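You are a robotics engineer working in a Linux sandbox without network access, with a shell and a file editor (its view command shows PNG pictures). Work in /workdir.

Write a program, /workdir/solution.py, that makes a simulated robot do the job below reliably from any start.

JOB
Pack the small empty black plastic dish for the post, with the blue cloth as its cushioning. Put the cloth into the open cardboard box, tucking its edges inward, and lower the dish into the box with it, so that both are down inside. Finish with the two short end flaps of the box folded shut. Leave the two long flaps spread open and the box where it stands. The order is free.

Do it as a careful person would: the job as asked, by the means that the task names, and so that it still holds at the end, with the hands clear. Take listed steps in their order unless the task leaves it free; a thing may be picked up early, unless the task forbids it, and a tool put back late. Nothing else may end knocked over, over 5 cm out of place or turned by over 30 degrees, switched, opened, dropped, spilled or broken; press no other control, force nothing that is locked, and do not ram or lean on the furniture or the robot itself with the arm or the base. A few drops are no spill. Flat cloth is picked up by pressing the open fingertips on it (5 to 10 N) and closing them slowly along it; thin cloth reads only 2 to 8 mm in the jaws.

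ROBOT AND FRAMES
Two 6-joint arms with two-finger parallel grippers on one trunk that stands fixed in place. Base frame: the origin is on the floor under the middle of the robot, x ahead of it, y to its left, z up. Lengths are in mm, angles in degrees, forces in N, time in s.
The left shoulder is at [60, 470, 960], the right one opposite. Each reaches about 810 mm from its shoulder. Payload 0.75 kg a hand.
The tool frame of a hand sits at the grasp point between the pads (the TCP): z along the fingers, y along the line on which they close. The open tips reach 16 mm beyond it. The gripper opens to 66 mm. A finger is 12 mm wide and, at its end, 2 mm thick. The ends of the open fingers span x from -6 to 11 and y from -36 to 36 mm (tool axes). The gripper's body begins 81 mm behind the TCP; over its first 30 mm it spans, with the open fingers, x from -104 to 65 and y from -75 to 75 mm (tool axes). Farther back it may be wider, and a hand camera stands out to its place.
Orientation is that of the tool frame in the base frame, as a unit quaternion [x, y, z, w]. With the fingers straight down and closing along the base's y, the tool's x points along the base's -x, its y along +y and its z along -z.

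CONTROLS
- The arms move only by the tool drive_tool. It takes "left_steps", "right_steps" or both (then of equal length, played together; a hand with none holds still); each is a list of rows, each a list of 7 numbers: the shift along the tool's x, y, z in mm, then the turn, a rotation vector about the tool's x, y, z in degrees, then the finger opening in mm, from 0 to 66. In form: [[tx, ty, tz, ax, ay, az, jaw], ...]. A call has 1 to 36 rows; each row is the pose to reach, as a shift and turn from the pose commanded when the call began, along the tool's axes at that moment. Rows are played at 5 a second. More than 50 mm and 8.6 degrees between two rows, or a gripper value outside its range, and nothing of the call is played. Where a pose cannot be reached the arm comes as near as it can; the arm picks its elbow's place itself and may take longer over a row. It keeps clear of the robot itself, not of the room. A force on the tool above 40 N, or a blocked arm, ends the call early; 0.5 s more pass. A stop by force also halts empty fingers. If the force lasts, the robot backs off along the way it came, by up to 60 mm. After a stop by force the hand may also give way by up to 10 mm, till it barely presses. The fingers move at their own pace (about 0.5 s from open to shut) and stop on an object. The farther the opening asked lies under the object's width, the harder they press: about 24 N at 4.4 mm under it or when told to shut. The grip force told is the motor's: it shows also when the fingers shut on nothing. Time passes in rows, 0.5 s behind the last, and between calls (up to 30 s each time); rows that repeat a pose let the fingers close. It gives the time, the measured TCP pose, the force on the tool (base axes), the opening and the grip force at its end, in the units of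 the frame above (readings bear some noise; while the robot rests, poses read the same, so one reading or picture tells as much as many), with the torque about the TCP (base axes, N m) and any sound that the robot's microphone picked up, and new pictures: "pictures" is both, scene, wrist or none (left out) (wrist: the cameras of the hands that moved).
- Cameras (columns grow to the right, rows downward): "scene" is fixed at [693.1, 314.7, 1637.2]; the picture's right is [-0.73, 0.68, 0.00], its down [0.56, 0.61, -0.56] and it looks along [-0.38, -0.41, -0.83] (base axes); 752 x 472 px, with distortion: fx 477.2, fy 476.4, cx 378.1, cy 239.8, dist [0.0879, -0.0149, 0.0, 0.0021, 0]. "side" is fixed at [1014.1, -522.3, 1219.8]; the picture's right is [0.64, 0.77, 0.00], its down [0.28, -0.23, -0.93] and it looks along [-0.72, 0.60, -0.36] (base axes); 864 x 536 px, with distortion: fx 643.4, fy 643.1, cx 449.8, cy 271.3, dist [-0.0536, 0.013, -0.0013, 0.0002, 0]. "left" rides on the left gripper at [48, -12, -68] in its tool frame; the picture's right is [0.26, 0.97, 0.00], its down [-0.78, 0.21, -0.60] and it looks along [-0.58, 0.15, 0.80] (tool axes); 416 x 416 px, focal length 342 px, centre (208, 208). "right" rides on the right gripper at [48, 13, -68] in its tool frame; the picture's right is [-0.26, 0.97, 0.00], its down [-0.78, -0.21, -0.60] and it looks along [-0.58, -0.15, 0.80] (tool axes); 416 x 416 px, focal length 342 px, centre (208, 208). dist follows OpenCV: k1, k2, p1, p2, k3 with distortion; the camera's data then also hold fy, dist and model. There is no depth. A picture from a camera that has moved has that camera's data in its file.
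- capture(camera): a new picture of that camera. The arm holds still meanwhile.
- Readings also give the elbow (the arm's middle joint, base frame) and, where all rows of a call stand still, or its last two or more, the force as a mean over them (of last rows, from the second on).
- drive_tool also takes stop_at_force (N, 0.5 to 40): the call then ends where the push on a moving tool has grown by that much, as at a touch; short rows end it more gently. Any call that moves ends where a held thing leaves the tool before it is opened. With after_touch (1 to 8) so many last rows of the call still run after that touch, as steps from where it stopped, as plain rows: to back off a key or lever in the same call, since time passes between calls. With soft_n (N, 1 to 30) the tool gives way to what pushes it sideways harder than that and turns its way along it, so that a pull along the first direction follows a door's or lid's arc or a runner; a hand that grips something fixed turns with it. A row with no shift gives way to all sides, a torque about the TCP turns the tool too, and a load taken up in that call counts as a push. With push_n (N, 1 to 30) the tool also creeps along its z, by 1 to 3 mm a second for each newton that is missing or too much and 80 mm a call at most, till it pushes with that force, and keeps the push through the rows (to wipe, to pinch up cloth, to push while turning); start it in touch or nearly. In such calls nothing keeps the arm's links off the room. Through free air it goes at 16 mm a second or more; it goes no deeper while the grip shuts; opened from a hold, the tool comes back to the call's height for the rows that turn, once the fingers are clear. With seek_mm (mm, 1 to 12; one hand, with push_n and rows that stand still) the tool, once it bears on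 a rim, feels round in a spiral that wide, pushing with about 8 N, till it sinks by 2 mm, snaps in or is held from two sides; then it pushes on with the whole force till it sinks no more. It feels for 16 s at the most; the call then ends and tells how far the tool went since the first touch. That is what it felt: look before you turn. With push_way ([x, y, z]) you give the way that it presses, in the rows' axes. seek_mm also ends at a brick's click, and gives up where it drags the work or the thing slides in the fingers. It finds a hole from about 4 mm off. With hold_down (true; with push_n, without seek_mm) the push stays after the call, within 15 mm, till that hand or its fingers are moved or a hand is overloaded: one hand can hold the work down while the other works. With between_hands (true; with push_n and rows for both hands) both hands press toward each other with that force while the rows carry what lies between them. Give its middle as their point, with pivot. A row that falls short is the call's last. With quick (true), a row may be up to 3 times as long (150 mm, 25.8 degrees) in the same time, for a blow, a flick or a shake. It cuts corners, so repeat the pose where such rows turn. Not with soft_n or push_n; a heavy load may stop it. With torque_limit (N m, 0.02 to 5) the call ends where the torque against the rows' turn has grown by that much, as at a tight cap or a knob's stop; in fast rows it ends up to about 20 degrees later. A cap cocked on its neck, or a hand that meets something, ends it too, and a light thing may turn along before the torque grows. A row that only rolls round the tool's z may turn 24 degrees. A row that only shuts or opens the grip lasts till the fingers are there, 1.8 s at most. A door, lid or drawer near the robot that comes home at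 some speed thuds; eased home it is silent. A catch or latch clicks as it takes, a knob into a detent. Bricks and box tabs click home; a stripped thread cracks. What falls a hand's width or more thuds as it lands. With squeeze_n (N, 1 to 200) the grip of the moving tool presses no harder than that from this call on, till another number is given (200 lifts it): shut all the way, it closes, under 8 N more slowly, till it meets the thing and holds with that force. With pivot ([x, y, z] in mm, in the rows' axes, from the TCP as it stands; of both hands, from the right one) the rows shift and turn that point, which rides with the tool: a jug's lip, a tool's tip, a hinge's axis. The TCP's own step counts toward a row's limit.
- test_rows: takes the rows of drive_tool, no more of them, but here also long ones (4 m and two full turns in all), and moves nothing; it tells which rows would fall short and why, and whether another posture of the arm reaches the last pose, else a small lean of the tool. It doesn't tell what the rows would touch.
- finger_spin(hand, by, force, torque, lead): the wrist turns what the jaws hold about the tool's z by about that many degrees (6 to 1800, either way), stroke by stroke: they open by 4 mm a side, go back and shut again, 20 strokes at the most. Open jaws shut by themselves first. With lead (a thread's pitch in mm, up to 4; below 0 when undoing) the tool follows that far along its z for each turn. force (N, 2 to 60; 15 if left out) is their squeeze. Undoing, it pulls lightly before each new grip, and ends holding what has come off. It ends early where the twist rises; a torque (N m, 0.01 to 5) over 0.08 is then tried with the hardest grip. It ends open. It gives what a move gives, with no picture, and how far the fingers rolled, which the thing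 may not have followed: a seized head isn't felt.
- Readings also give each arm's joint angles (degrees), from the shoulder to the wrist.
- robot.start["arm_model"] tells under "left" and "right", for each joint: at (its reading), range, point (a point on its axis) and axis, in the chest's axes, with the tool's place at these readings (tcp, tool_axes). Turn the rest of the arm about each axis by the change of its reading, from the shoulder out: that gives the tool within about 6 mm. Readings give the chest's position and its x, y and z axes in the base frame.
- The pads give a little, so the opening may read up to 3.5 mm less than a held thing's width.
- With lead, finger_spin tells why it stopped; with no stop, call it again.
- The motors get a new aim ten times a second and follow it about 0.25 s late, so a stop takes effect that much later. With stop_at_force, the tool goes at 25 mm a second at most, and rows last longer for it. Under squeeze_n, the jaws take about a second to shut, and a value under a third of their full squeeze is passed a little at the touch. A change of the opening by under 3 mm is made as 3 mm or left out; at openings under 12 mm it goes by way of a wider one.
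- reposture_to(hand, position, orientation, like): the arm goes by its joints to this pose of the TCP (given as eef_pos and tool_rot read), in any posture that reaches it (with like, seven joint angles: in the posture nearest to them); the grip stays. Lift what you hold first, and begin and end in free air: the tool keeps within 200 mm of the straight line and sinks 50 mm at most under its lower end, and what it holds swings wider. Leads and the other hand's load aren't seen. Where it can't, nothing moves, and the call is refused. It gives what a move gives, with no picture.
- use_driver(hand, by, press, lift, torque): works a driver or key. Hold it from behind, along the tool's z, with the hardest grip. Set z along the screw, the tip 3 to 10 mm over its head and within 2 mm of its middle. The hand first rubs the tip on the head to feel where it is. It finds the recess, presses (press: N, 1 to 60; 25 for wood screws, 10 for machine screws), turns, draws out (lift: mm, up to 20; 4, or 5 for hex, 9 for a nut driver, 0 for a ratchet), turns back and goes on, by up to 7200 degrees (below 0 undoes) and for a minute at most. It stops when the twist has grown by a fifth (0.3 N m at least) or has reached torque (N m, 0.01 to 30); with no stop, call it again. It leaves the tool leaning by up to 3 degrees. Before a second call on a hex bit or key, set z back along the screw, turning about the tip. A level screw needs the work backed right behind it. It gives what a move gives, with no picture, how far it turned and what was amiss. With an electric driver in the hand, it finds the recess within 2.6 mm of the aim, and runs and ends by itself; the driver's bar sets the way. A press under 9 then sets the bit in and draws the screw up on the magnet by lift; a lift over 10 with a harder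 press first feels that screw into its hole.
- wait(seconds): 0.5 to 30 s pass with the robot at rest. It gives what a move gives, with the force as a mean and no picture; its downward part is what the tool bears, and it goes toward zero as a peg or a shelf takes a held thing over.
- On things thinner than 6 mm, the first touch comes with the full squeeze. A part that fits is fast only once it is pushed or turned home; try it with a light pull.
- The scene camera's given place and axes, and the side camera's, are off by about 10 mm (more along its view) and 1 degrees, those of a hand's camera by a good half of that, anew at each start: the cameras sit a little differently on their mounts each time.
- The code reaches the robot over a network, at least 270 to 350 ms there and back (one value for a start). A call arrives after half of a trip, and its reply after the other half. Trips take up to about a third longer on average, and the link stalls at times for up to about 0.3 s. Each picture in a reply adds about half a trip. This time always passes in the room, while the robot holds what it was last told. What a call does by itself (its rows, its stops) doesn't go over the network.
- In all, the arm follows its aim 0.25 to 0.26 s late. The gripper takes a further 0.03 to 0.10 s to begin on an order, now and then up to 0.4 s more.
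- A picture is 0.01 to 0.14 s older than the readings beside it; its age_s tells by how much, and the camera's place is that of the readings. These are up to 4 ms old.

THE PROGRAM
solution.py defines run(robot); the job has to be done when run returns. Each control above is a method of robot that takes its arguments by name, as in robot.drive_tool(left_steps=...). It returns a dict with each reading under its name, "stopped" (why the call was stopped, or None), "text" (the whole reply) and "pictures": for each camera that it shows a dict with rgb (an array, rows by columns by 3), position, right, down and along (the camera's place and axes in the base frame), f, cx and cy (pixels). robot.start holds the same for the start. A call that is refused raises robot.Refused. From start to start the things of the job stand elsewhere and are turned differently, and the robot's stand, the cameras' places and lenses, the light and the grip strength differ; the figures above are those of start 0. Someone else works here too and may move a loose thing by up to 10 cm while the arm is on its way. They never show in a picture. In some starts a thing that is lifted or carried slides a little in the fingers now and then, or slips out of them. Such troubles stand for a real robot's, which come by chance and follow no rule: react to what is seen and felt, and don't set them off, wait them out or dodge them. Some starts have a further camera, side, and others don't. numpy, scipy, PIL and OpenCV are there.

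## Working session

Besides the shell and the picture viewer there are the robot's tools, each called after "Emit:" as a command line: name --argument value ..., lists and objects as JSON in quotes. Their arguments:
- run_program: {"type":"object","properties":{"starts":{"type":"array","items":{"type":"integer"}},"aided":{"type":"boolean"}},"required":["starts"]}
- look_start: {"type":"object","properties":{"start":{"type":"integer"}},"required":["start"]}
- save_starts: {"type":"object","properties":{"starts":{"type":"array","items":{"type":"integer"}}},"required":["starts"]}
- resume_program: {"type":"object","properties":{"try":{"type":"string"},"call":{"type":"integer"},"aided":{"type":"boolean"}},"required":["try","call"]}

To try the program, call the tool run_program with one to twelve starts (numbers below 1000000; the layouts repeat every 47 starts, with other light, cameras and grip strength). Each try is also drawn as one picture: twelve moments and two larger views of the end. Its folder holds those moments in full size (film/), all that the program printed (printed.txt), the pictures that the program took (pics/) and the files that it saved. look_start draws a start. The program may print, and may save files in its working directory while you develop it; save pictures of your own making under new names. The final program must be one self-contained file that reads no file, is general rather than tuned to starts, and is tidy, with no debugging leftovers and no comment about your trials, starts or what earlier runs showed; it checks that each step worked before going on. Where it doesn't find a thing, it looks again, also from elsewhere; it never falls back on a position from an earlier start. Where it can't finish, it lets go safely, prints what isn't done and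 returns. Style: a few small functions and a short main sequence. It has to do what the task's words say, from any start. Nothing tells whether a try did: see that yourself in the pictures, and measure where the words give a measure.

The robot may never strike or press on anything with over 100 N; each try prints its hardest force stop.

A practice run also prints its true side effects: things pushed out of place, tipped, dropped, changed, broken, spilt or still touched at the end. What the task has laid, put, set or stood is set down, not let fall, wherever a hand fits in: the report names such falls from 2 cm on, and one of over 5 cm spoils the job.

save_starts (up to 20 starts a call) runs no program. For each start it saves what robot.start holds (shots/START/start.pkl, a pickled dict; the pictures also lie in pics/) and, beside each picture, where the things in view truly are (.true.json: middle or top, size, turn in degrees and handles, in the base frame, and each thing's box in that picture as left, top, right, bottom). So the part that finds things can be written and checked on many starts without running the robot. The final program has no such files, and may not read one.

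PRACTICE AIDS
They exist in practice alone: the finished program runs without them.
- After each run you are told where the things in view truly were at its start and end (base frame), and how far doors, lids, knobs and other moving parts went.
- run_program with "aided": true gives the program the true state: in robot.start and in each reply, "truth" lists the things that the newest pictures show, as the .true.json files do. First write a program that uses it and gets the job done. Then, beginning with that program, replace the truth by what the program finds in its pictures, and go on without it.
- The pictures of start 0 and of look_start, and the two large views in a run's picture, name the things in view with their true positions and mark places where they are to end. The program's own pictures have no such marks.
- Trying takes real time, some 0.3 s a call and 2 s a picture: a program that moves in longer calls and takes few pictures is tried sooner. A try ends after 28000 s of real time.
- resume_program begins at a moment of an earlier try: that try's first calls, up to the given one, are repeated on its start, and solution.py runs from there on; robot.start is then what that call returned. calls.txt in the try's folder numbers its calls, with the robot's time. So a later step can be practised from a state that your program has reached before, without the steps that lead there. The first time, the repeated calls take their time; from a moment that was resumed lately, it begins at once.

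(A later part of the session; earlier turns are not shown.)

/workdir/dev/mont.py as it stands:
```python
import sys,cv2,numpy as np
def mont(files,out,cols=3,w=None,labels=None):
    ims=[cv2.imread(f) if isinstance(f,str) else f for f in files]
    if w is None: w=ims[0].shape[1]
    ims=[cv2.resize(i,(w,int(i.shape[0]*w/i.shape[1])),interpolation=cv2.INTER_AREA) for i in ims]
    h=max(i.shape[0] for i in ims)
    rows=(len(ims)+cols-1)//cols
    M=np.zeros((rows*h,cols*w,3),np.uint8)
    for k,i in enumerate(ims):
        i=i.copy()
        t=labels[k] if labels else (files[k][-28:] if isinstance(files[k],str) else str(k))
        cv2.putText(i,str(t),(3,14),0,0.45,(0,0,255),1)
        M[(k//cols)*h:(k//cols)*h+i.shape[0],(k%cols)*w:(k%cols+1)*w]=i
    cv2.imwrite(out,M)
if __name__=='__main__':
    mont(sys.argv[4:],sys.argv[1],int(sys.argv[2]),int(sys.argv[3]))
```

Emit:
run_program --starts '[0,4]' --aided true

```text
start 0: the program ran to its end; ended at 183 s after 59 calls; force stops 0; side effects: box front is still touched; picture: runs/010_start0/film.png
truly, at the start (base frame, mm): wiping cloth middle [573.0, -179.0, 764.0], its own corners [[558.0, 12.0, 764.0], [388.0, -185.0, 765.0], [585.0, -360.0, 764.0], [755.0, -163.0, 765.0]], 100% lying open; box top [343.0, -61.0, 767.0], turned 40.0 degrees; small plastic tub middle [513.0, 127.0, 780.0], turned -59.0 degrees; left box flap middle [254.0, -136.0, 870.0], turned to -30.0 degrees (shut 90.0, open -12.0); right box flap middle [432.0, 13.0, 870.0], turned to -30.0 degrees (shut 90.0, open -12.0); rear box flap middle [290.0, 1.0, 854.0], turned to -80.0 degrees (shut 90.0, open -12.0); front box flap middle [396.0, -124.0, 854.0], turned to -80.0 degrees (shut 90.0, open -12.0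); open cardboard box middle [343.0, -61.0, 804.0], turned 40.0 degrees
truly, at the end (base frame, mm): wiping cloth middle [340.0, -54.0, 801.0], its own corners [[332.0, -31.0, 777.0], [296.0, -103.0, 774.0], [315.0, -29.0, 780.0], [316.0, -18.0, 795.0]], 20% lying open; small plastic tub middle [513.0, 127.0, 780.0], turned -59.0 degrees; left box flap middle [260.0, -142.0, 874.0], turned to -30.2 degrees (shut 90.0, open -12.0); right box flap middle [438.0, 6.0, 874.0], turned to -30.2 degrees (shut 90.0, open -12.0); front box flap middle [400.0, -130.0, 851.0], turned to -80.0 degrees (shut 90.0, open -12.0); open cardboard box middle [346.0, -64.0, 808.0], turned 40.0 degrees; rear box flap middle [296.0, -4.0, 865.0], turned to -80.0 degrees (shut 90.0, open -12.0)
truly, parts that move: left box flap turns from 90 (shut) to -12 (open) degrees: -30 at the start, -30.2 to -30 on the way, -30.2 at the end; right box flap turns from 90 (shut) to -12 (open) degrees: -30 at the start, -30.2 to -30 on the way, -30.2 at the end; rear box flap turns from 90 (shut) to -12 (open) degrees: -80 at the start, -80 to -80 on the way, -80 at the end; front box flap turns from 90 (shut) to -12 (open) degrees: -80 at the start, -80 to -80 on the way, -80 at the end
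56/833 at=[ 361.  256. 1138.] err=[ 2.   2.5 -0.7] F=[-12.  10. -13.] jaw=66.0/0.0 
   match 050_left 9x4 score=0.14 at=[368.7 112.1] yaw=108
#51 l travel<park t=161/838 at=[ 280.  410. 1090.] err=[-4.  -3.7  0.9] F=[ 9. -4.  8.] jaw=66.0/0.0 
#52 r travel<look_at t=163/841 at=[ 361. -256. 1134.] err=[0.4 1.  1.6] F=[-13. -10. -12.] jaw=66.0/0.1 
   match 053_right 9x4 score=0.38 at=[369.2 -66. ] yaw=-155
#54 r travel<park t=167/846 at=[ 280. -410. 1086.] err=[-2.5  0.7 -1.4] F=[11.  4.  7.] jaw=66.0/0.0 
#55 l travel<look_at t=170/849 at=[ 242.  148. 1138.] err=[5.6 1.9 2.3] F=[ -7.  15. -13.] jaw=66.0/0.2 
   match 056_left 9x4 score=0.63 at=[ 531.5 -475. ] yaw=132
#57 l travel<look_at t=181/863 at=[ 387. -242.  887.] err=[-5.9  1.1 10.9] F=[-12.  19.   8.] jaw=66.0/0.0 
#58 l travel<look_at t=182/867 at=[ 387. -242.  887.] err=[-3.3  0.  13.8] F=[-9. 17. 14.] jaw=66.0/0.0 
Traceback (most recent call last):
  File "solution.py", line 800, in run
    try: _run(_Spy(robot))
         ~~~~^^^^^^^^^^^^^
  File "solution.py", line 729, in run
    pack_dish(bench)
    ~~~~~~~~~^^^^^^^
  File "solution.py", line 665, in pack_dish
    bench.inspect(arm, "box")
    ~~~~~~~~~~~~~^^^^^^^^^^^^
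  File "solution.py", line 572, in inspect
    pose = self.spot(view, name, within=180)
  File "solution.py", line 535, in spot
    score, pose = match(view, colour, shape, allowed)
                  ~~~~~^^^^^^^^^^^^^^^^^^^^^^^^^^^^^^
  File "solution.py", line 784, in match
    sc, p = _match(view, colour, shape, allowed, *a); print(f"   match {view.tag} {len(shape)}x{len(shape[0])} score={sc:.2f} at={p[:2,3]} yaw={bearing(p[:,0]):.0f}"); return sc, p
            ~~~~~~^^^^^^^^^^^^^^^^^^^^^^^^^^^^^^^^^^
  File "solution.py", line 235, in match
    scores = allowed * agreement(top, seen, stencil(view, shape, on_table(*spot, angle), half))
                       ~~~~~~~~~^^^^^^^^^^^^^^^^^^^^^^^^^^^^^^^^^^^^^^^^^^^^^^^^^^^^^^^^^^^^^^^
  File "solution.py", line 213, in agreement
    weight, total, squares = (cv2.filter2D(seen * colour ** power, -1, np.float32(mask / mask.sum()),
    ^^^^^^^^^^^^^^^^^^^^^^
  File "solution.py", line 213, in <genexpr>
    weight, total, squares = (cv2.filter2D(seen * colour ** power, -1, np.float32(mask / mask.sum()),
                                                                                  ~~~~~^~~~~~~~~~~~
numpy._core._exceptions._ArrayMemoryError: Unable to allocate 7.94 GiB for an array with shape (32639, 32639) and data type float64

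start 4: the program ran to its end; ended at 168 s after 80 calls; force stops 0; side effects: none; picture: runs/010_start4/film.png
truly, at the start (base frame, mm): wiping cloth middle [573.0, -250.0, 764.0], its own corners [[558.0, -59.0, 764.0], [388.0, -256.0, 765.0], [585.0, -430.0, 764.0], [755.0, -234.0, 765.0]], 100% lying open; box top [386.0, -85.0, 767.0], turned -161.0 degrees; small plastic tub middle [542.0, 96.0, 780.0], turned -29.0 degrees; left box flap middle [495.0, -47.0, 870.0], turned to -30.0 degrees (shut 90.0, open -12.0); right box flap middle [277.0, -123.0, 870.0], turned to -30.0 degrees (shut 90.0, open -12.0); front box flap middle [359.0, -8.0, 854.0], turned to -80.0 degrees (shut 90.0, open -12.0); rear box flap middle [413.0, -162.0, 854.0], turned to -80.0 degrees (shut 90.0, open -12.0); open cardboard box middle [386.0, -85.0, 804.0], turned -161.0 degrees
truly, at the end (base frame, mm): wiping cloth middle [395.0, -94.0, 787.0], its own corners [[401.0, -85.0, 770.0], [381.0, -143.0, 770.0], [360.0, -105.0, 769.0], [406.0, -86.0, 770.0]], 24% lying open; box top [391.0, -84.0, 767.0], turned -161.0 degrees; small plastic tub middle [360.0, -83.0, 821.0], turned -75.0 degrees; left box flap middle [461.0, -60.0, 848.0], turned to 90.0 degrees (shut 90.0, open -12.0); right box flap middle [322.0, -109.0, 849.0], turned to 89.1 degrees (shut 90.0, open -12.0); rear box flap middle [419.0, -162.0, 854.0], turned to -80.0 degrees (shut 90.0, open -12.0)
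truly, parts that move: left box flap turns from 90 (shut) to -12 (open) degrees: -30 at the start, -30.2 to 90 on the way, 90 at the end; right box flap turns from 90 (shut) to -12 (open) degrees: -30 at the start, -30.1 to 90 on the way, 89.1 at the end; front box flap turns from 90 (shut) to -12 (open) degrees: -80 at the start, -80 to -80 on the way, -80 at the end; rear box flap turns from 90 (shut) to -12 (open) degrees: -80 at the start, -80 to -80 on the way, -80 at the end
w=21.5 error=[0.2 0.9 2.1] share=0.92 [86, -32]
      TRUE box [389.0, -80.0, 804.0] -160.0 0 flaps [-30.2, 90.0, -80.0, -80.0] ('dish', [361.0, -77.0, 821.0], '[ 25.3 -12.4  60. ]', -5.0, 23, [776.0, 865.0]) ('cloth', '[-1.6 10.2 26. ]', 817.0, '[[-10, 4, 9], [30, 52, 9], [36, 8, 8], [-16, 7, 9]]')
   plan cost 1.2 right {'astride': '[490. -44. 880.] 10', 'turned': '[463. -54. 871.] 42'}
#67 r travel<look_at t=139/406 at=[ 308. -140. 1072.] err=[ 0.4 -1.2 -0.2] F=[-11. -15. -10.] jaw=66.0/0.0 
   match 068_right 9x4 score=0.71 at=[387.6 -82. ] yaw=22
   fit 068_right at=[389.1 -80.4] yaw=21.4 error=[-0.8  1.   1.9] share=0.93 [88, -32]
      TRUE box [389.0, -80.0, 804.0] -160.0 0 flaps [-30.2, 90.0, -80.0, -80.0] ('dish', [361.0, -77.0, 821.0], '[ 25.3 -12.4  60. ]', -5.0, 23, [776.0, 865.0]) ('cloth', '[-1.6 10.2 26. ]', 817.0, '[[-10, 4, 9], [30, 52, 9], [36, 8, 8], [-16, 7, 9]]')
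   plan cost 1.2 right {'astride': '[490. -43. 880.] 10', 'turned': '[464. -53. 871.] 42'}
#69 r travel<fold_flap t=144/413 at=[483. -46. 935.] err=[-2.2 -1.3 -3.1] F=[-22. -23.  -5.] jaw=59.8/0.0 
#70 r move<fold_flap t=146/414 at=[490. -43. 881.] err=[-1.2 -1.  -3.4] F=[-4. -4.  3.] jaw=59.8/0.0 
#71 r move<fold_flap t=148/422 at=[479. -47. 879.] err=[ 0.4 -0.2  1. ] F=[24. 24.  0.] jaw=1.9/33.3 
#72 r move<fold_flap t=151/428 at=[464. -53. 872.] err=[0.4 0.4 2.7] F=[12. 15.  0.] jaw=1.9/33.3 
#73 r grip<fold_flap t=152/429 at=[464. -53. 872.] err=[-0.1  0.4  2.6] F=[ 9. 11. -7.] jaw=19.8/0.0 
#74 r move<fold_flap t=154/431 at=[431. -66. 919.] err=[0.8 1.1 2.9] F=[10. 14. -5.] jaw=19.8/0.1 
#75 r move<fold_flap t=156/433 at=[463. -54. 939.] err=[ 0.8  0.5 -0.4] F=[-22. -21.  -5.] jaw=0.0/23.3 
#76 r move<fold_flap t=158/437 at=[450. -59. 863.] err=[0.7 1.1 4.5] F=[15. 14.  9.] jaw=0.0/23.5 
#77 r move<fold_flap t=160/439 at=[450. -59. 934.] err=[1.1 1.3 1. ] F=[-3. -4. -9.] jaw=0.0/24.0 
#78 r travel<look_at t=163/443 at=[ 309. -140. 1073.] err=[ 1.4  0.7 -0.5] F=[12. 14.  5.] jaw=66.0/0.0 
   match 079_right 9x4 score=0.66 at=[390.4 -84.1] yaw=22
   fit 079_right at=[388.9 -85.2] yaw=21.5 error=[0.8 0.9 2.7] share=0.94 [86, 90]
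      TRUE box [391.0, -84.0, 804.0] -161.0 0 flaps [90.0, 89.1, -80.0, -80.0] ('dish', [360.0, -83.0, 821.0], '[ 29. -11.  60.]', -4.0, 24, [776.0, 865.0]) ('cloth', '[-0.5 10.8 26. ]', 818.0, '[[-9, 4, 9], [29, 53, 9], [36, 10, 8], [-14, 7, 9]]')
#80 r travel<park t=168/450 at=[ 280. -410. 1089.] err=[-2.1 -0.8  1.9] F=[11.  4.  6.] jaw=66.0/0.0
```

```bash
cd /workdir && head -48 runs/010_start0/printed.txt | cut -c1-330
```

```text
   match 001_scene 9x4 score=0.72 at=[327. -63.] yaw=-142
   match 002_scene 1x4 score=0.87 at=[ 555. -189.] yaw=-132
#3 l travel<park t=7/10 at=[ 280.  410. 1090.] err=[ 0.2 -1.2 -3.4] F=[11. -4.  5.] jaw=66.0/0.1 
#4 r travel<look_at t=10/13 at=[ 254. -132. 1073.] err=[-0.2 -0.7 -0.3] F=[ -6. -12.  -6.] jaw=66.0/0.1 
   match 005_right 9x4 score=0.81 at=[318.6 -68.9] yaw=45
   fit 005_right at=[332.7 -64.7] yaw=-134.8 error=[ 5.2  0.3 -2.8] share=0.97 [-30, -30]
      TRUE box [343.0, -61.0, 804.0] 40.0 0 flaps [-30.0, -30.0, -80.0, -80.0] ('dish', [513.0, 127.0, 780.0], '[251.1  34.7  19. ]', -9.0, 0, [761.0, 799.0]) ('cloth', '[ 100.3 -238.2    3. ]', 766.0, '[[212, -82, 3], [-45, -124, 4], [-7, -385, 3], [250, -343, 4]]')
#6 r travel<look_at t=15/19 at=[ 405. -237. 1097.] err=[ 1.6  1.9 -0.7] F=[-17. -10. -12.] jaw=66.0/0.0 
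   match 007_right 1x4 score=0.83 at=[ 564. -159.] yaw=-128
   plan cost 0.0 right {'pinch': '[ 563. -159.  780.] 2', 'laid': '[333. -65. 822.] 0'}
#8 r travel<pack_cloth t=20/25 at=[ 563. -159.  845.] err=[-2.6  1.2 -2.5] F=[-28. -17.  -0.] jaw=66.0/0.0 
#9 r move<pinch_cloth t=21/28 at=[ 563. -159.  783.] err=[-2.2 -0.9 -0.5] F=[6. 5. 6.] jaw=66.0/0.0 
   TEXT t: 31.1 / left_eef_pos: [278.1, 410.0, 1086.2] / left_tool_rot: [0.13, 0.992, 0.001, -0.001] / left_force: [4.1, -2.0, 0.1] / left_mean force: [5.05, -1.9, 0.7] / left_torque: [-0.02, -0.08, 0.07] / left_opening: 66.0 / left_grasp_force: 0.0 / left_joint angles: [15.5, -24.9, 0.0, 109.4, -0.1, 95.7, 0.5] / left_elbow: [-
#10 r pinch_cloth<pack_cloth t=31/116 at=[ 563. -159.  783.] err=[ 0.8  0.9 -2.2] F=[ 0. -0.  9.] jaw=4.5/24.3 
#11 r travel<lay_cloth t=36/153 at=[ 333.  -65. 1061.] err=[-0.5 -4.7 -5.1] F=[18. 24. 10.] jaw=4.4/23.6 
      TRUE box [343.0, -61.0, 804.0] 40.0 0 flaps [-30.0, -30.0, -80.0, -80.0] ('dish', [513.0, 127.0, 780.0], '[251.1  34.7  19. ]', -9.0, 0, [761.0, 799.0]) ('cloth', '[-14.6  12.2 212. ]', 1061.0, '[[22, -3, 148], [-67, 17, 149], [-24, 41, 105], [26, 34, 118]]')
#13 r move<lay_cloth t=38/173 at=[333. -65. 986.] err=[-0.   4.5  0.6] F=[15. 20.  5.] jaw=4.4/23.9 
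      TRUE box [343.0, -61.0, 804.0] 40.0 0 flaps [-30.0, -30.0, -80.0, -80.0] ('dish', [513.0, 127.0, 780.0], '[251.1  34.7  19. ]', -9.0, 0, [761.0, 799.0]) ('cloth', '[ -8.3  13.5 141. ]', 991.0, '[[30, -2, 79], [-63, 7, 79], [-13, 37, 32], [35, 29, 47]]')
#15 r move<lay_cloth t=42/211 at=[333. -65. 986.] err=[ 1.2  5.7 -2.5] F=[14. 22.  5.] jaw=4.4/24.1 
      TRUE box [343.0, -61.0, 804.0] 40.0 0 flaps [-30.0, -30.0, -80.0, -80.0] ('dish', [513.0, 127.0, 780.0], '[251.1  34.7  19. ]', -9.0, 0, [761.0, 799.0]) ('cloth', '[ -5.5  13.7 139. ]', 989.0, '[[33, 2, 77], [-62, 6, 76], [-6, 43, 30], [33, 24, 44]]')
#17 r move<lay_cloth t=45/228 at=[333. -65. 902.] err=[2.6 5.2 0.2] F=[3. 3. 5.] jaw=4.4/23.2 
      TRUE box [343.0, -61.0, 804.0] 40.0 0 flaps [-30.0, -30.0, -80.0, -80.0] ('dish', [513.0, 127.0, 780.0], '[251.1  34.7  19. ]', -9.0, 0, [761.0, 799.0]) ('cloth', '[-4.1 13.8 68. ]', 907.0, '[[15, 27, 9], [-65, -3, 8], [-2, 42, 16], [-3, 52, 32]]')
#19 r move<lay_cloth t=48/253 at=[333. -65. 817.] err=[2.8 5.1 1. ] F=[4. 4. 5.] jaw=4.4/24.2 
      TRUE box [343.0, -61.0, 804.0] 40.0 0 flaps [-30.0, -30.0, -80.0, -80.0] ('dish', [513.0, 127.0, 780.0], '[251.1  34.7  19. ]', -9.0, 0, [761.0, 799.0]) ('cloth', '[-0.1 17.  37. ]', 869.0, '[[10, 31, 9], [-64, -2, 9], [-2, 43, 9], [3, 52, 23]]')
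#21 r grip<lay_cloth t=54/299 at=[333. -65. 817.] err=[ 1.2  5.1 -1.3] F=[-2. -4.  3.] jaw=20.3/0.0 
      TRUE box [343.0, -61.0, 804.0] 40.0 0 flaps [-30.1, -30.1, -80.0, -80.0] ('dish', [513.0, 127.0, 780.0], '[251.1  34.7  19. ]', -9.0, 0, [761.0, 799.0]) ('cloth', '[-0.7 16.3 36. ]', 869.0, '[[10, 31, 9], [-64, -2, 9], [-2, 43, 9], [3, 52, 23]]')
#23 r move<lay_cloth t=57/315 at=[333. -65. 927.] err=[3.3 6.6 0.9] F=[-2. -0. -7.] jaw=20.4/0.0 
      TRUE box [343.0, -61.0, 804.0] 40.0 0 flaps [-30.1, -30.1, -80.0, -80.0] ('dish', [513.0, 127.0, 780.0], '[251.1  34.7  19. ]', -9.0, 0, [761.0, 799.0]) ('cloth', '[ 1.2 10.8 34. ]', 856.0, '[[10, 31, 9], [-64, -2, 9], [-2, 43, 10], [6, 52, 26]]')
#25 r travel<look_at t=60/325 at=[ 259. -132. 1067.] err=[ 1.8  4.9 -4.8] F=[ 8. 12.  3.] jaw=66.0/0.1 
   match 026_right 9x4 score=0.67 at=[335.3 -63. ] yaw=45
   fit 026_right at=[334.2 -65.5] yaw=-134.7 error=[ 4.3 -0.2 -3. ] share=0.96 [-32, -36]
      TRUE box [343.0, -61.0, 804.0] 40.0 0 flaps [-30.1, -30.1, -80.0, -80.0] ('dish', [513.0, 127.0, 780.0], '[251.1  34.7  19. ]', -9.0, 0, [761.0, 799.0]) ('cloth', '[ 1.2 10.8 34. ]', 856.0, '[[10, 31, 9], [-64, -2, 9], [-2, 43, 10], [6, 52, 26]]')
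   match 027_scene 1x40 score=0.76 at=[495.1 123. ] yaw=33
   plan cost 2.1 left {'pinch': '[543. 154. 794.] 10', 'seated': '[368. -28. 828.] 4'}
#28 r travel<park t=68/337 at=[ 280. -410. 1086.] err=[ 2.8 -1.4  3.4] F=[10.  3.  6.] jaw=66.0/0.1 
#29 l travel<look_at t=71/340 at=[ 266.   17. 1069.] err=[-2.9 -0.5  5.4] F=[-10.  25. -13.] jaw=66.0/0.1 
   match 030_left 9x4 score=0.44 at=[359.2 -78.6] yaw=45
   match 031_scene 9x4 score=0.49 at=[327.2 -63. ] yaw=-142
#32 l travel<park t=79/351 at=[ 280.  410. 1090.] err=[ 0.5  0.7 -4.2] F=[11. -4.  6.] jaw=66.0/0.1 
   match 033_scene 9x4 score=0.52 at=[324.3 -66. ] yaw=-142
#34 l travel<look_at t=83/357 at=[ 361.  256. 1138.] err=[1.  2.5 6.4] F=[-11.  10. -14.] jaw=66.0/0.1 
   match 035_left 9x4 score=0.15 at=[368.7 112.2] yaw=108
#36 l travel<park t=88/362 at=[ 280.  410. 1090.] err=[ 0.2 -1.7 -1.4] F=[11. -4.  8.] jaw=66.0/0.1 
#37 r travel<look_at t=90/365 at=[ 361. -256. 1134.] err=[-1.6  1.2  1.2] F=[-13. -10. -13.] jaw=66.0/0.1 
   match 038_right 9x4 score=0.38 at=[353.2 -59.6] yaw=130
#39 r travel<park t=94/370 at=[ 280. -410. 1086.] err=[0.1 1.6 1.8] F=[11.  4.  8.] jaw=66.0/0.0 
#40 l travel<look_at t=97/373 at=[ 242.  148. 1138.] err=[ 0.9 -1.4  2.4] F=[ -8.  14. -12.] jaw=66.0/0.0 
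   match 041_left 9x4 score=0.60 at=[ 528.1 -472. ] yaw=132
```

View /workdir/runs/010_start4/film.png

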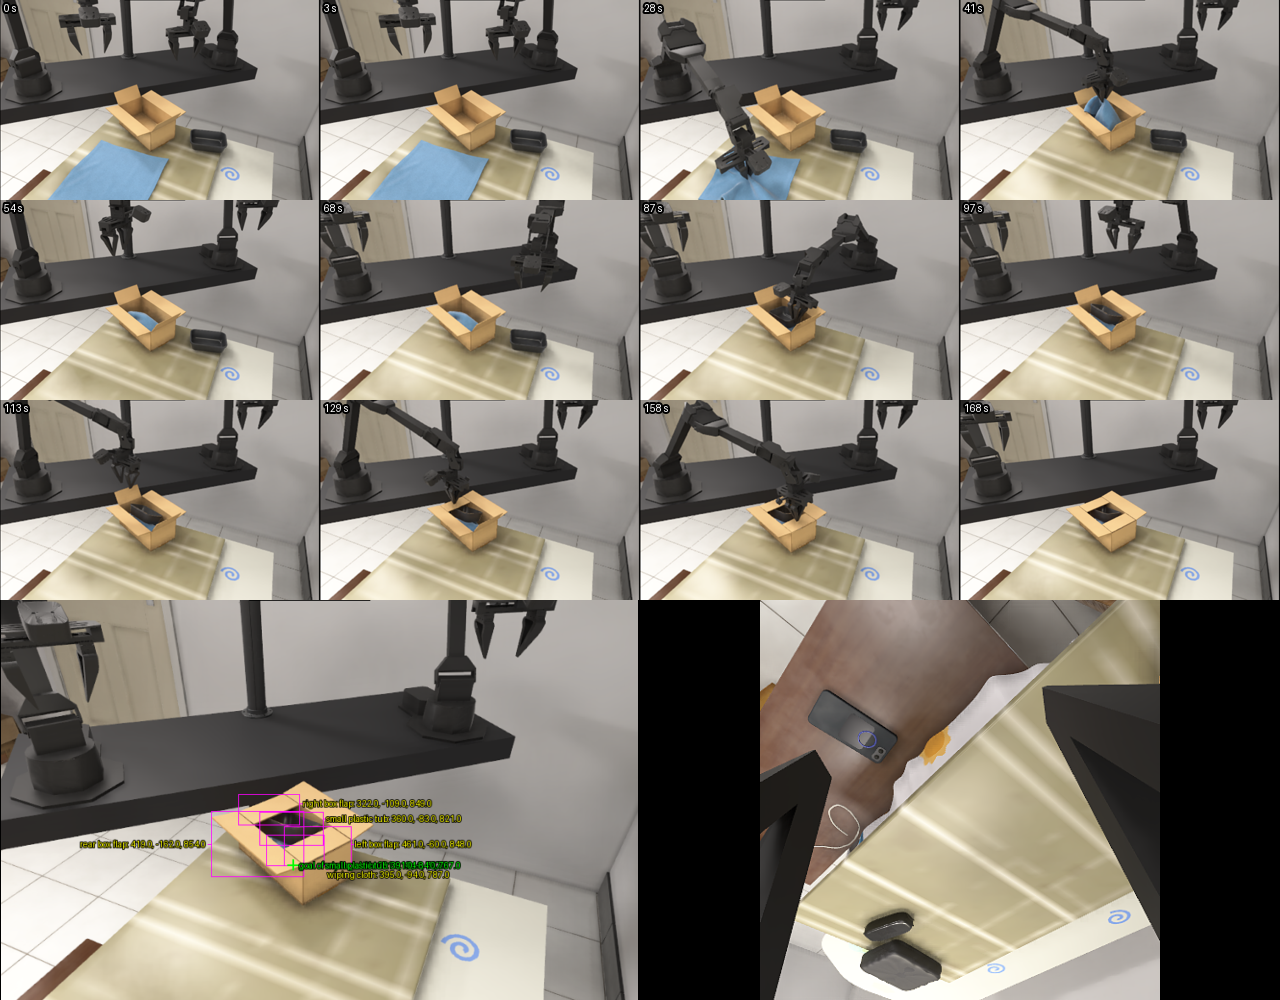

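```bash
cd /workdir && sed -n 8,72p runs/010_start4/printed.txt | cut -c1-300 | sed -e 's/flaps \[[^]]*\]//' -e "s/TRUE box//"; ls runs/010_start4/pics | tr '\n' ' '
```

```text
#6 r travel<look_at t=14/20 at=[ 404. -282. 1100.] err=[1.2 2.7 0.8] F=[-16.  -9. -12.] jaw=66.0/0.0 
   match 007_right 1x4 score=0.85 at=[ 564. -261.] yaw=-129
   plan cost 0.0 right {'pinch': '[ 564. -261.  780.] 0', 'laid': '[384. -89. 822.] 0'}
#8 r travel<pack_cloth t=19/26 at=[ 564. -261.  848.] err=[-2.9 -2.2 -2.9] F=[4. 3. 6.] jaw=66.0/0.0 
#9 r move<pinch_cloth t=21/29 at=[ 564. -261.  786.] err=[ 1.  -0.2  0. ] F=[7. 2. 5.] jaw=66.0/0.0 
   TEXT t: 27.7 / left_eef_pos: [277.6, 410.0, 1088.6] / left_tool_rot: [0.131, 0.991, 0.0, -0.004] / left_force: [5.0, -1.9, 1.2] / left_mean force: [5.76, -2.24, 0.98] / left_torque: [0.02, -0.11, 0.02] / left_opening: 66.0 / left_grasp_force: 0.0 / left_joint angles: [15.4, -24.7, 0.0, 108.8, 0.0
#10 r pinch_cloth<pack_cloth t=28/89 at=[ 564. -261.  786.] err=[ 3.8  0.5 -5.9] F=[-8. -4. 10.] jaw=4.7/19.9 
#11 r travel<lay_cloth t=32/126 at=[ 384.  -89. 1064.] err=[ 1.4  1.4 -8.7] F=[-10. -13.  -6.] jaw=4.3/33.7 
       [386.0, -85.0, 804.0] -161.0 0  ('dish', [542.0, 96.0, 780.0], '[-206.4 -120.4   19. ]', 42.0, 0, [761.0, 799.0]) ('cloth', '[  1.9  -0.7 208. ]', 1054.0, '[[-10, 4, 100], [65, 5, 143], [21, -19, 137], [-57, -29, 119]]')
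#13 r move<lay_cloth t=34/141 at=[384. -89. 989.] err=[-0.5 -0.5  1.8] F=[18. 20.  6.] jaw=4.3/33.0 
       [386.0, -85.0, 804.0] -161.0 0  ('dish', [542.0, 96.0, 780.0], '[-206.4 -120.4   19. ]', 42.0, 0, [761.0, 799.0]) ('cloth', '[  3.2   6.3 146. ]', 993.0, '[[-16, 11, 39], [67, 19, 81], [21, -5, 74], [-49, -12, 55]]')
#15 r move<lay_cloth t=39/170 at=[384. -89. 989.] err=[-0.4  0.6  1.6] F=[-15. -19.  -8.] jaw=4.3/32.8 
       [386.0, -85.0, 804.0] -161.0 0  ('dish', [542.0, 96.0, 780.0], '[-206.4 -120.4   19. ]', 42.0, 0, [761.0, 799.0]) ('cloth', '[  2.3   6.6 146. ]', 993.0, '[[-12, 12, 40], [60, 28, 81], [18, -10, 74], [-47, -8, 55]]')
#17 r move<lay_cloth t=41/188 at=[384. -89. 905.] err=[-1.9  0.6  2.5] F=[3. 5. 5.] jaw=4.3/32.7 
       [386.0, -85.0, 804.0] -161.0 0  ('dish', [542.0, 96.0, 780.0], '[-206.4 -120.4   19. ]', 42.0, 0, [761.0, 799.0]) ('cloth', '[ 4.5  6.9 68. ]', 910.0, '[[-10, 5, 18], [34, 43, 18], [27, -6, 8], [-14, 7, 9]]')
#19 r move<lay_cloth t=44/210 at=[384. -89. 820.] err=[-2.   1.4  3.3] F=[3. 4. 6.] jaw=4.3/32.9 
       [386.0, -85.0, 804.0] -161.0 0  ('dish', [542.0, 96.0, 780.0], '[-206.4 -120.4   19. ]', 42.0, 0, [761.0, 799.0]) ('cloth', '[-4.7  4.8 30. ]', 827.0, '[[-12, 4, 10], [29, 53, 10], [36, 7, 9], [-15, 6, 8]]')
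#21 r grip<lay_cloth t=46/233 at=[384. -89. 820.] err=[-2.   1.6  2.2] F=[ 7.  8. -0.] jaw=20.1/0.0 
       [386.0, -85.0, 804.0] -161.0 0  ('dish', [542.0, 96.0, 780.0], '[-206.4 -120.4   19. ]', 42.0, 0, [761.0, 799.0]) ('cloth', '[-3.8  4.5 31. ]', 833.0, '[[-12, 4, 11], [29, 53, 10], [36, 7, 9], [-15, 6, 8]]')
#23 r move<lay_cloth t=48/255 at=[384. -89. 930.] err=[-0.1  1.3  2.3] F=[-3. -4. -9.] jaw=20.1/0.0 
       [386.0, -85.0, 804.0] -161.0 0  ('dish', [542.0, 96.0, 780.0], '[-206.4 -120.4   19. ]', 42.0, 0, [761.0, 799.0]) ('cloth', '[-3.1  6.4 32. ]', 837.0, '[[-12, 4, 12], [29, 53, 10], [36, 7, 9], [-15, 6, 8]]')
#25 r travel<look_at t=51/259 at=[ 304. -148. 1070.] err=[-0.6  2.5  2.5] F=[10. 15.  6.] jaw=66.0/0.0 
   match 026_right 9x4 score=0.68 at=[385.  -90.5] yaw=22
   fit 026_right at=[383.7 -88.7] yaw=21.3 error=[2.5 0.2 2.6] share=0.93 [-32, -30]
       [386.0, -85.0, 804.0] -161.0 0  ('dish', [542.0, 96.0, 780.0], '[-206.4 -120.4   19. ]', 42.0, 0, [761.0, 799.0]) ('cloth', '[-3.1  6.4 32. ]', 837.0, '[[-12, 4, 12], [29, 53, 10], [36, 7, 9], [-15, 6, 8]]')
   match 027_scene 1x40 score=0.87 at=[537. 105.] yaw=60
   plan cost 4.8 left {'pinch': '[566. 155. 794.] 18', 'seated': '[428. -65. 830.] 19'}
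#28 r travel<park t=60/273 at=[ 280. -410. 1088.] err=[-1.  -3.1  2.1] F=[10.  4.  7.] jaw=66.0/0.2 
#29 l travel<look_at t=63/277 at=[ 300.   10. 1057.] err=[1.2 0.7 2.7] F=[-12.  23. -12.] jaw=66.0/0.1 
   match 030_left 9x4 score=0.65 at=[384.2 -74.6] yaw=-160
   fit 030_left at=[385.5 -78.7] yaw=19.9 error=[-1.4 -0.9 -0.1] share=0.96 [-32, 84]
       [386.0, -85.0, 804.0] -161.0 0  ('dish', [542.0, 96.0, 780.0], '[-206.4 -120.4   19. ]', 42.0, 0, [761.0, 799.0]) ('cloth', '[-3.1  6.4 32. ]', 837.0, '[[-12, 4, 12], [29, 53, 10], [36, 7, 9], [-15, 6, 8]]')
#31 l travel<look_at t=68/285 at=[473. 131. 964.] err=[-0.7 -1.6 -0.9] F=[-23.  18.  -7.] jaw=66.0/0.0 
   match 032_left 1x40 score=0.84 at=[540.  99.] yaw=63
   fit 032_left at=[543.3  98.2] yaw=61.5 error=[ 1.  -1.  -0.3] share=0.89 
       [386.0, -85.0, 804.0] -161.0 0  ('dish', [542.0, 96.0, 780.0], '[-206.4 -120.4   19. ]', 42.0, 0, [761.0, 799.0]) ('cloth', '[-3.1  6.4 32. ]', 837.0, '[[-12, 4, 12], [29, 53, 10], [36, 7, 9], [-15, 6, 8]]')
   plan cost 3.8 left {'pinch': '[571. 149. 794.] 17', 'seated': '[426. -58. 829.] 18'}
#33 l travel<pack_dish t=74/293 at=[563. 164. 850.] err=[-2.1  2.  -1.5] F=[ 4. -2.  6.] jaw=66.0/0.2 
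       [386.0, -85.0, 804.0] -161.0 0  ('dish', [542.0, 96.0, 780.0], '[-206.4 -120.4   19. ]', 42.0, 0, [761.0, 799.0]) ('cloth', '[-3.1  6.4 32. ]', 837.0, '[[-12, 4, 12], [29, 53, 10], [36, 7, 9], [-15, 6, 8]]')
#35 l move<pack_dish t=76/296 at=[571. 149. 793.] err=[1.8 1.2 1.1] F=[-21.  12.   3.] jaw=35.6/0.1 
       [386.0, -85.0, 804.0] -161.0 0  ('dish', [542.0, 96.0, 780.0], '[-206.4 -120.4   19. ]', 42.0, 0, [761.0, 799.0]) ('cloth', '[-3.1  6.4 32. ]', 837.0, '[[-12, 4, 12], [29, 53, 10], [36, 7, 9], [-15, 6, 8]]')
#37 l grip<pack_dish t=78/299 at=[571. 149. 793.] err=[ 3.1 -0.6  1.7] F=[-22.  12.   3.] jaw=1.9/33.0 
       [386.0, -85.0, 804.0] -161.0 0  ('dish', [541.0, 96.0, 781.0], '[-205.5 -120.7   20. ]', 41.0, 1, [761.0, 801.0]) ('cloth', '[-3.1  6.4 32. ]', 837.0, '[[-12, 4, 12], [29, 53, 10], [36, 7, 9], [-15, 6, 8]]')
#39 l move<pack_dish t=80/303 at=[571. 149. 843.] err=[ 1.7  0.5 -0.8] F=[-1.  2. -9.] jaw=1.9/32.7 
       [386.0, -85.0, 804.0] -161.0 0  ('dish', [540.0, 97.0, 829.0], '[-204.9 -121.9   68. ]', 41.0, 1, [809.0, 850.0]) ('cloth', '[-3.1  6.4 32. ]', 837.0, '[[-12, 4, 12], [29, 53, 10], [36, 7, 9], [-15, 6, 8]]')
#41 l travel<pack_dish t=84/310 at=[426. -58. 958.] err=[1.5 0.5 0.8] F=[-18.  27.  -6.] jaw=1.9/33.5 
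       [386.0, -85.0, 804.0] -161.0 0  ('dish', [375.0, -81.0, 933.0], '[  9.1  -7.4 172. ]', 1.0, 16, [895.0, 971.0]) ('cloth', '[-3.1  6.4 32. ]', 837.0, '[[-12, 4, 12], [29, 53, 10], [36, 7, 9], [-15, 6, 8]]')
#43 l move<pack_dish t=87/324 at=[426. -58. 828.] err=[ 0.6 -1.1  8.3] F=[-16.  23.   5.] jaw=1.9/33.4 
       [386.0, -85.0, 804.0] -161.0 0  ('dish', [372.0, -80.0, 813.0], '[11.6 -9.3 52. ]', 1.0, 10, [783.0, 844.0]) ('cloth', '[-3.7  7.6 21. ]', 806.0, '[[-12, 4, 8], [29, 53, 10], [36, 7, 8], [-16, 6, 8]]')
#45 l grip<pack_dish t=90/334 at=[426. -58. 828.] err=[ 0.9 -1.4  8.7] F=[-4.  4. -0.] jaw=13.9/0.1 
       [386.0, -84.0, 804.0] -161.0 0  ('dish', [367.0, -81.0, 824.0], '[17. -9. 63.]', 1.0, 28, [785.0, 863.0]) ('cloth', '[-2.1  9.2 26. ]', 818.0, '[[-12, 3, 9], [30, 52, 9], [35, 8, 8], [-15, 6, 9]]')
#47 l move<pack_dish t=92/337 at=[421. -49. 862.] err=[-1.3  0.9 -0.8] F=[ 18. -28.  -2.] jaw=13.9/0.1 
       [386.0, -84.0, 804.0] -161.0 0  ('dish', [367.0, -81.0, 824.0], '[17. -9. 63.]', 1.0, 28, [785.0, 863.0]) ('cloth', '[-2.1  9.2 26. ]', 818.0, '[[-12, 3, 9], [30, 52, 9], [35, 8, 8], [-15, 6, 9]]')
#49 l move<pack_dish t=94/340 at=[421. -49. 962.] err=[-1.4  0.6  0.6] F=[ 5. -8. -5.] jaw=13.9/0.1 
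       [386.0, -84.0, 804.0] -161.0 0  ('dish', [367.0, -81.0, 824.0], '[17. -9. 63.]', 1.0, 28, [785.0, 863.0]) ('cloth', '[-2.1  9.2 26. ]', 818.0, '[[-12, 3, 9], [30, 52, 9], [35, 8, 8], [-15, 6, 9]]')
#51 l travel<look_at t=97/343 at=[ 304.   13. 1060.] err=[-0.2 -0.7 -1.4] F=[ 3. -5. -6.] jaw=66.0/0.0 
   match 052_left 9x4 score=0.61 at=[386.3 -80. ] yaw=21
   fit 052_left at=[386.3 -77.6] yaw=19.5 error=[-1.5 -0.8 -0.4] share=0.97 [-32, 84]
       [386.0, -84.0, 804.0] -161.0 0  ('dish', [367.0, -81.0, 824.0], '[17. -9. 63.]', 1.0, 28, [785.0, 863.0]) ('cloth', '[-2.1  9.2 26. ]', 818.0, '[[-12, 3, 9], [30, 52, 9], [35, 8, 8], [-15, 6, 9]]')
   plan cost 0.9 right {'astride': '[ 280. -115.  879.] 0', 'turned': '[ 311. -104.  871.] 41'}
#53 l travel<park t=103/351 at=[ 280.  410. 1092.] err=[-2.7  0.5  2.1] F=[11. -5.  6.] jaw=66.0/0.1 
#54 r travel<look_at t=106/354 at=[ 306. -138. 1070.] err=[0.8 2.5 0.9] F=[-11. -16. -11.] jaw=66.0/0.0 
   match 055_right 9x4 score=0.64 at=[385. -87.] yaw=22
   fit 055_right at=[384.1 -87.2] yaw=21.1 error=[2.6 0.3 2.6] share=0.95 [-32, -32]
       [386.0, -84.0, 804.0] -161.0 0  ('dish', [367.0, -81.0, 824.0], '[17. -9. 63.]', 1.0, 28, [785.0, 863.0]) ('cloth', '[-2.1  9.2 26. ]', 818.0, '[[-12, 3, 9], [30, 52, 9], [35, 8, 8], [-15, 6, 9]]')
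000_left.json 000_left.png 000_right.json 000_right.png 000_scene.json 000_scene.png 000_side.json 000_side.png 001_scene.json 001_scene.png 002_scene.json 002_scene.png 006_right.json 006_right.png 008_right.json 008_right.png 015_side.json 015_side.png 018_side.json 018_side.png 020_side.json 020_side.png 023_side.json 023_side.png 025_side.json 025_side.png 027_side.json 027_side.png 030_side.json 030_side.png 032_right.json 032_right.png 033_scene.json 033_scene.png 037_left.json 037_left.png 040_left.json 040_left.png 043_side.json 043_side.png 045_side.json 045_side.png 047_side.json 047_side.png 050_side.json 050_side.png 052_side.json 052_side.png 055_side.json 055_side.png 057_side.json 057_side.png 059_side.json 059_side.png 062_side.json 062_side.png 064_left.json 064_left.png 069_right.json 069_right.png 083_right.json 083_right.png 086_right.json 086_right.png 099_right.json 099_right.png 
```

```bash
cd /workdir && python3 dev/mont.py dev/m1.png 5 380 runs/010_start4/fit*.png runs/010_start0/fit*.png
```

```text
(no output)
```

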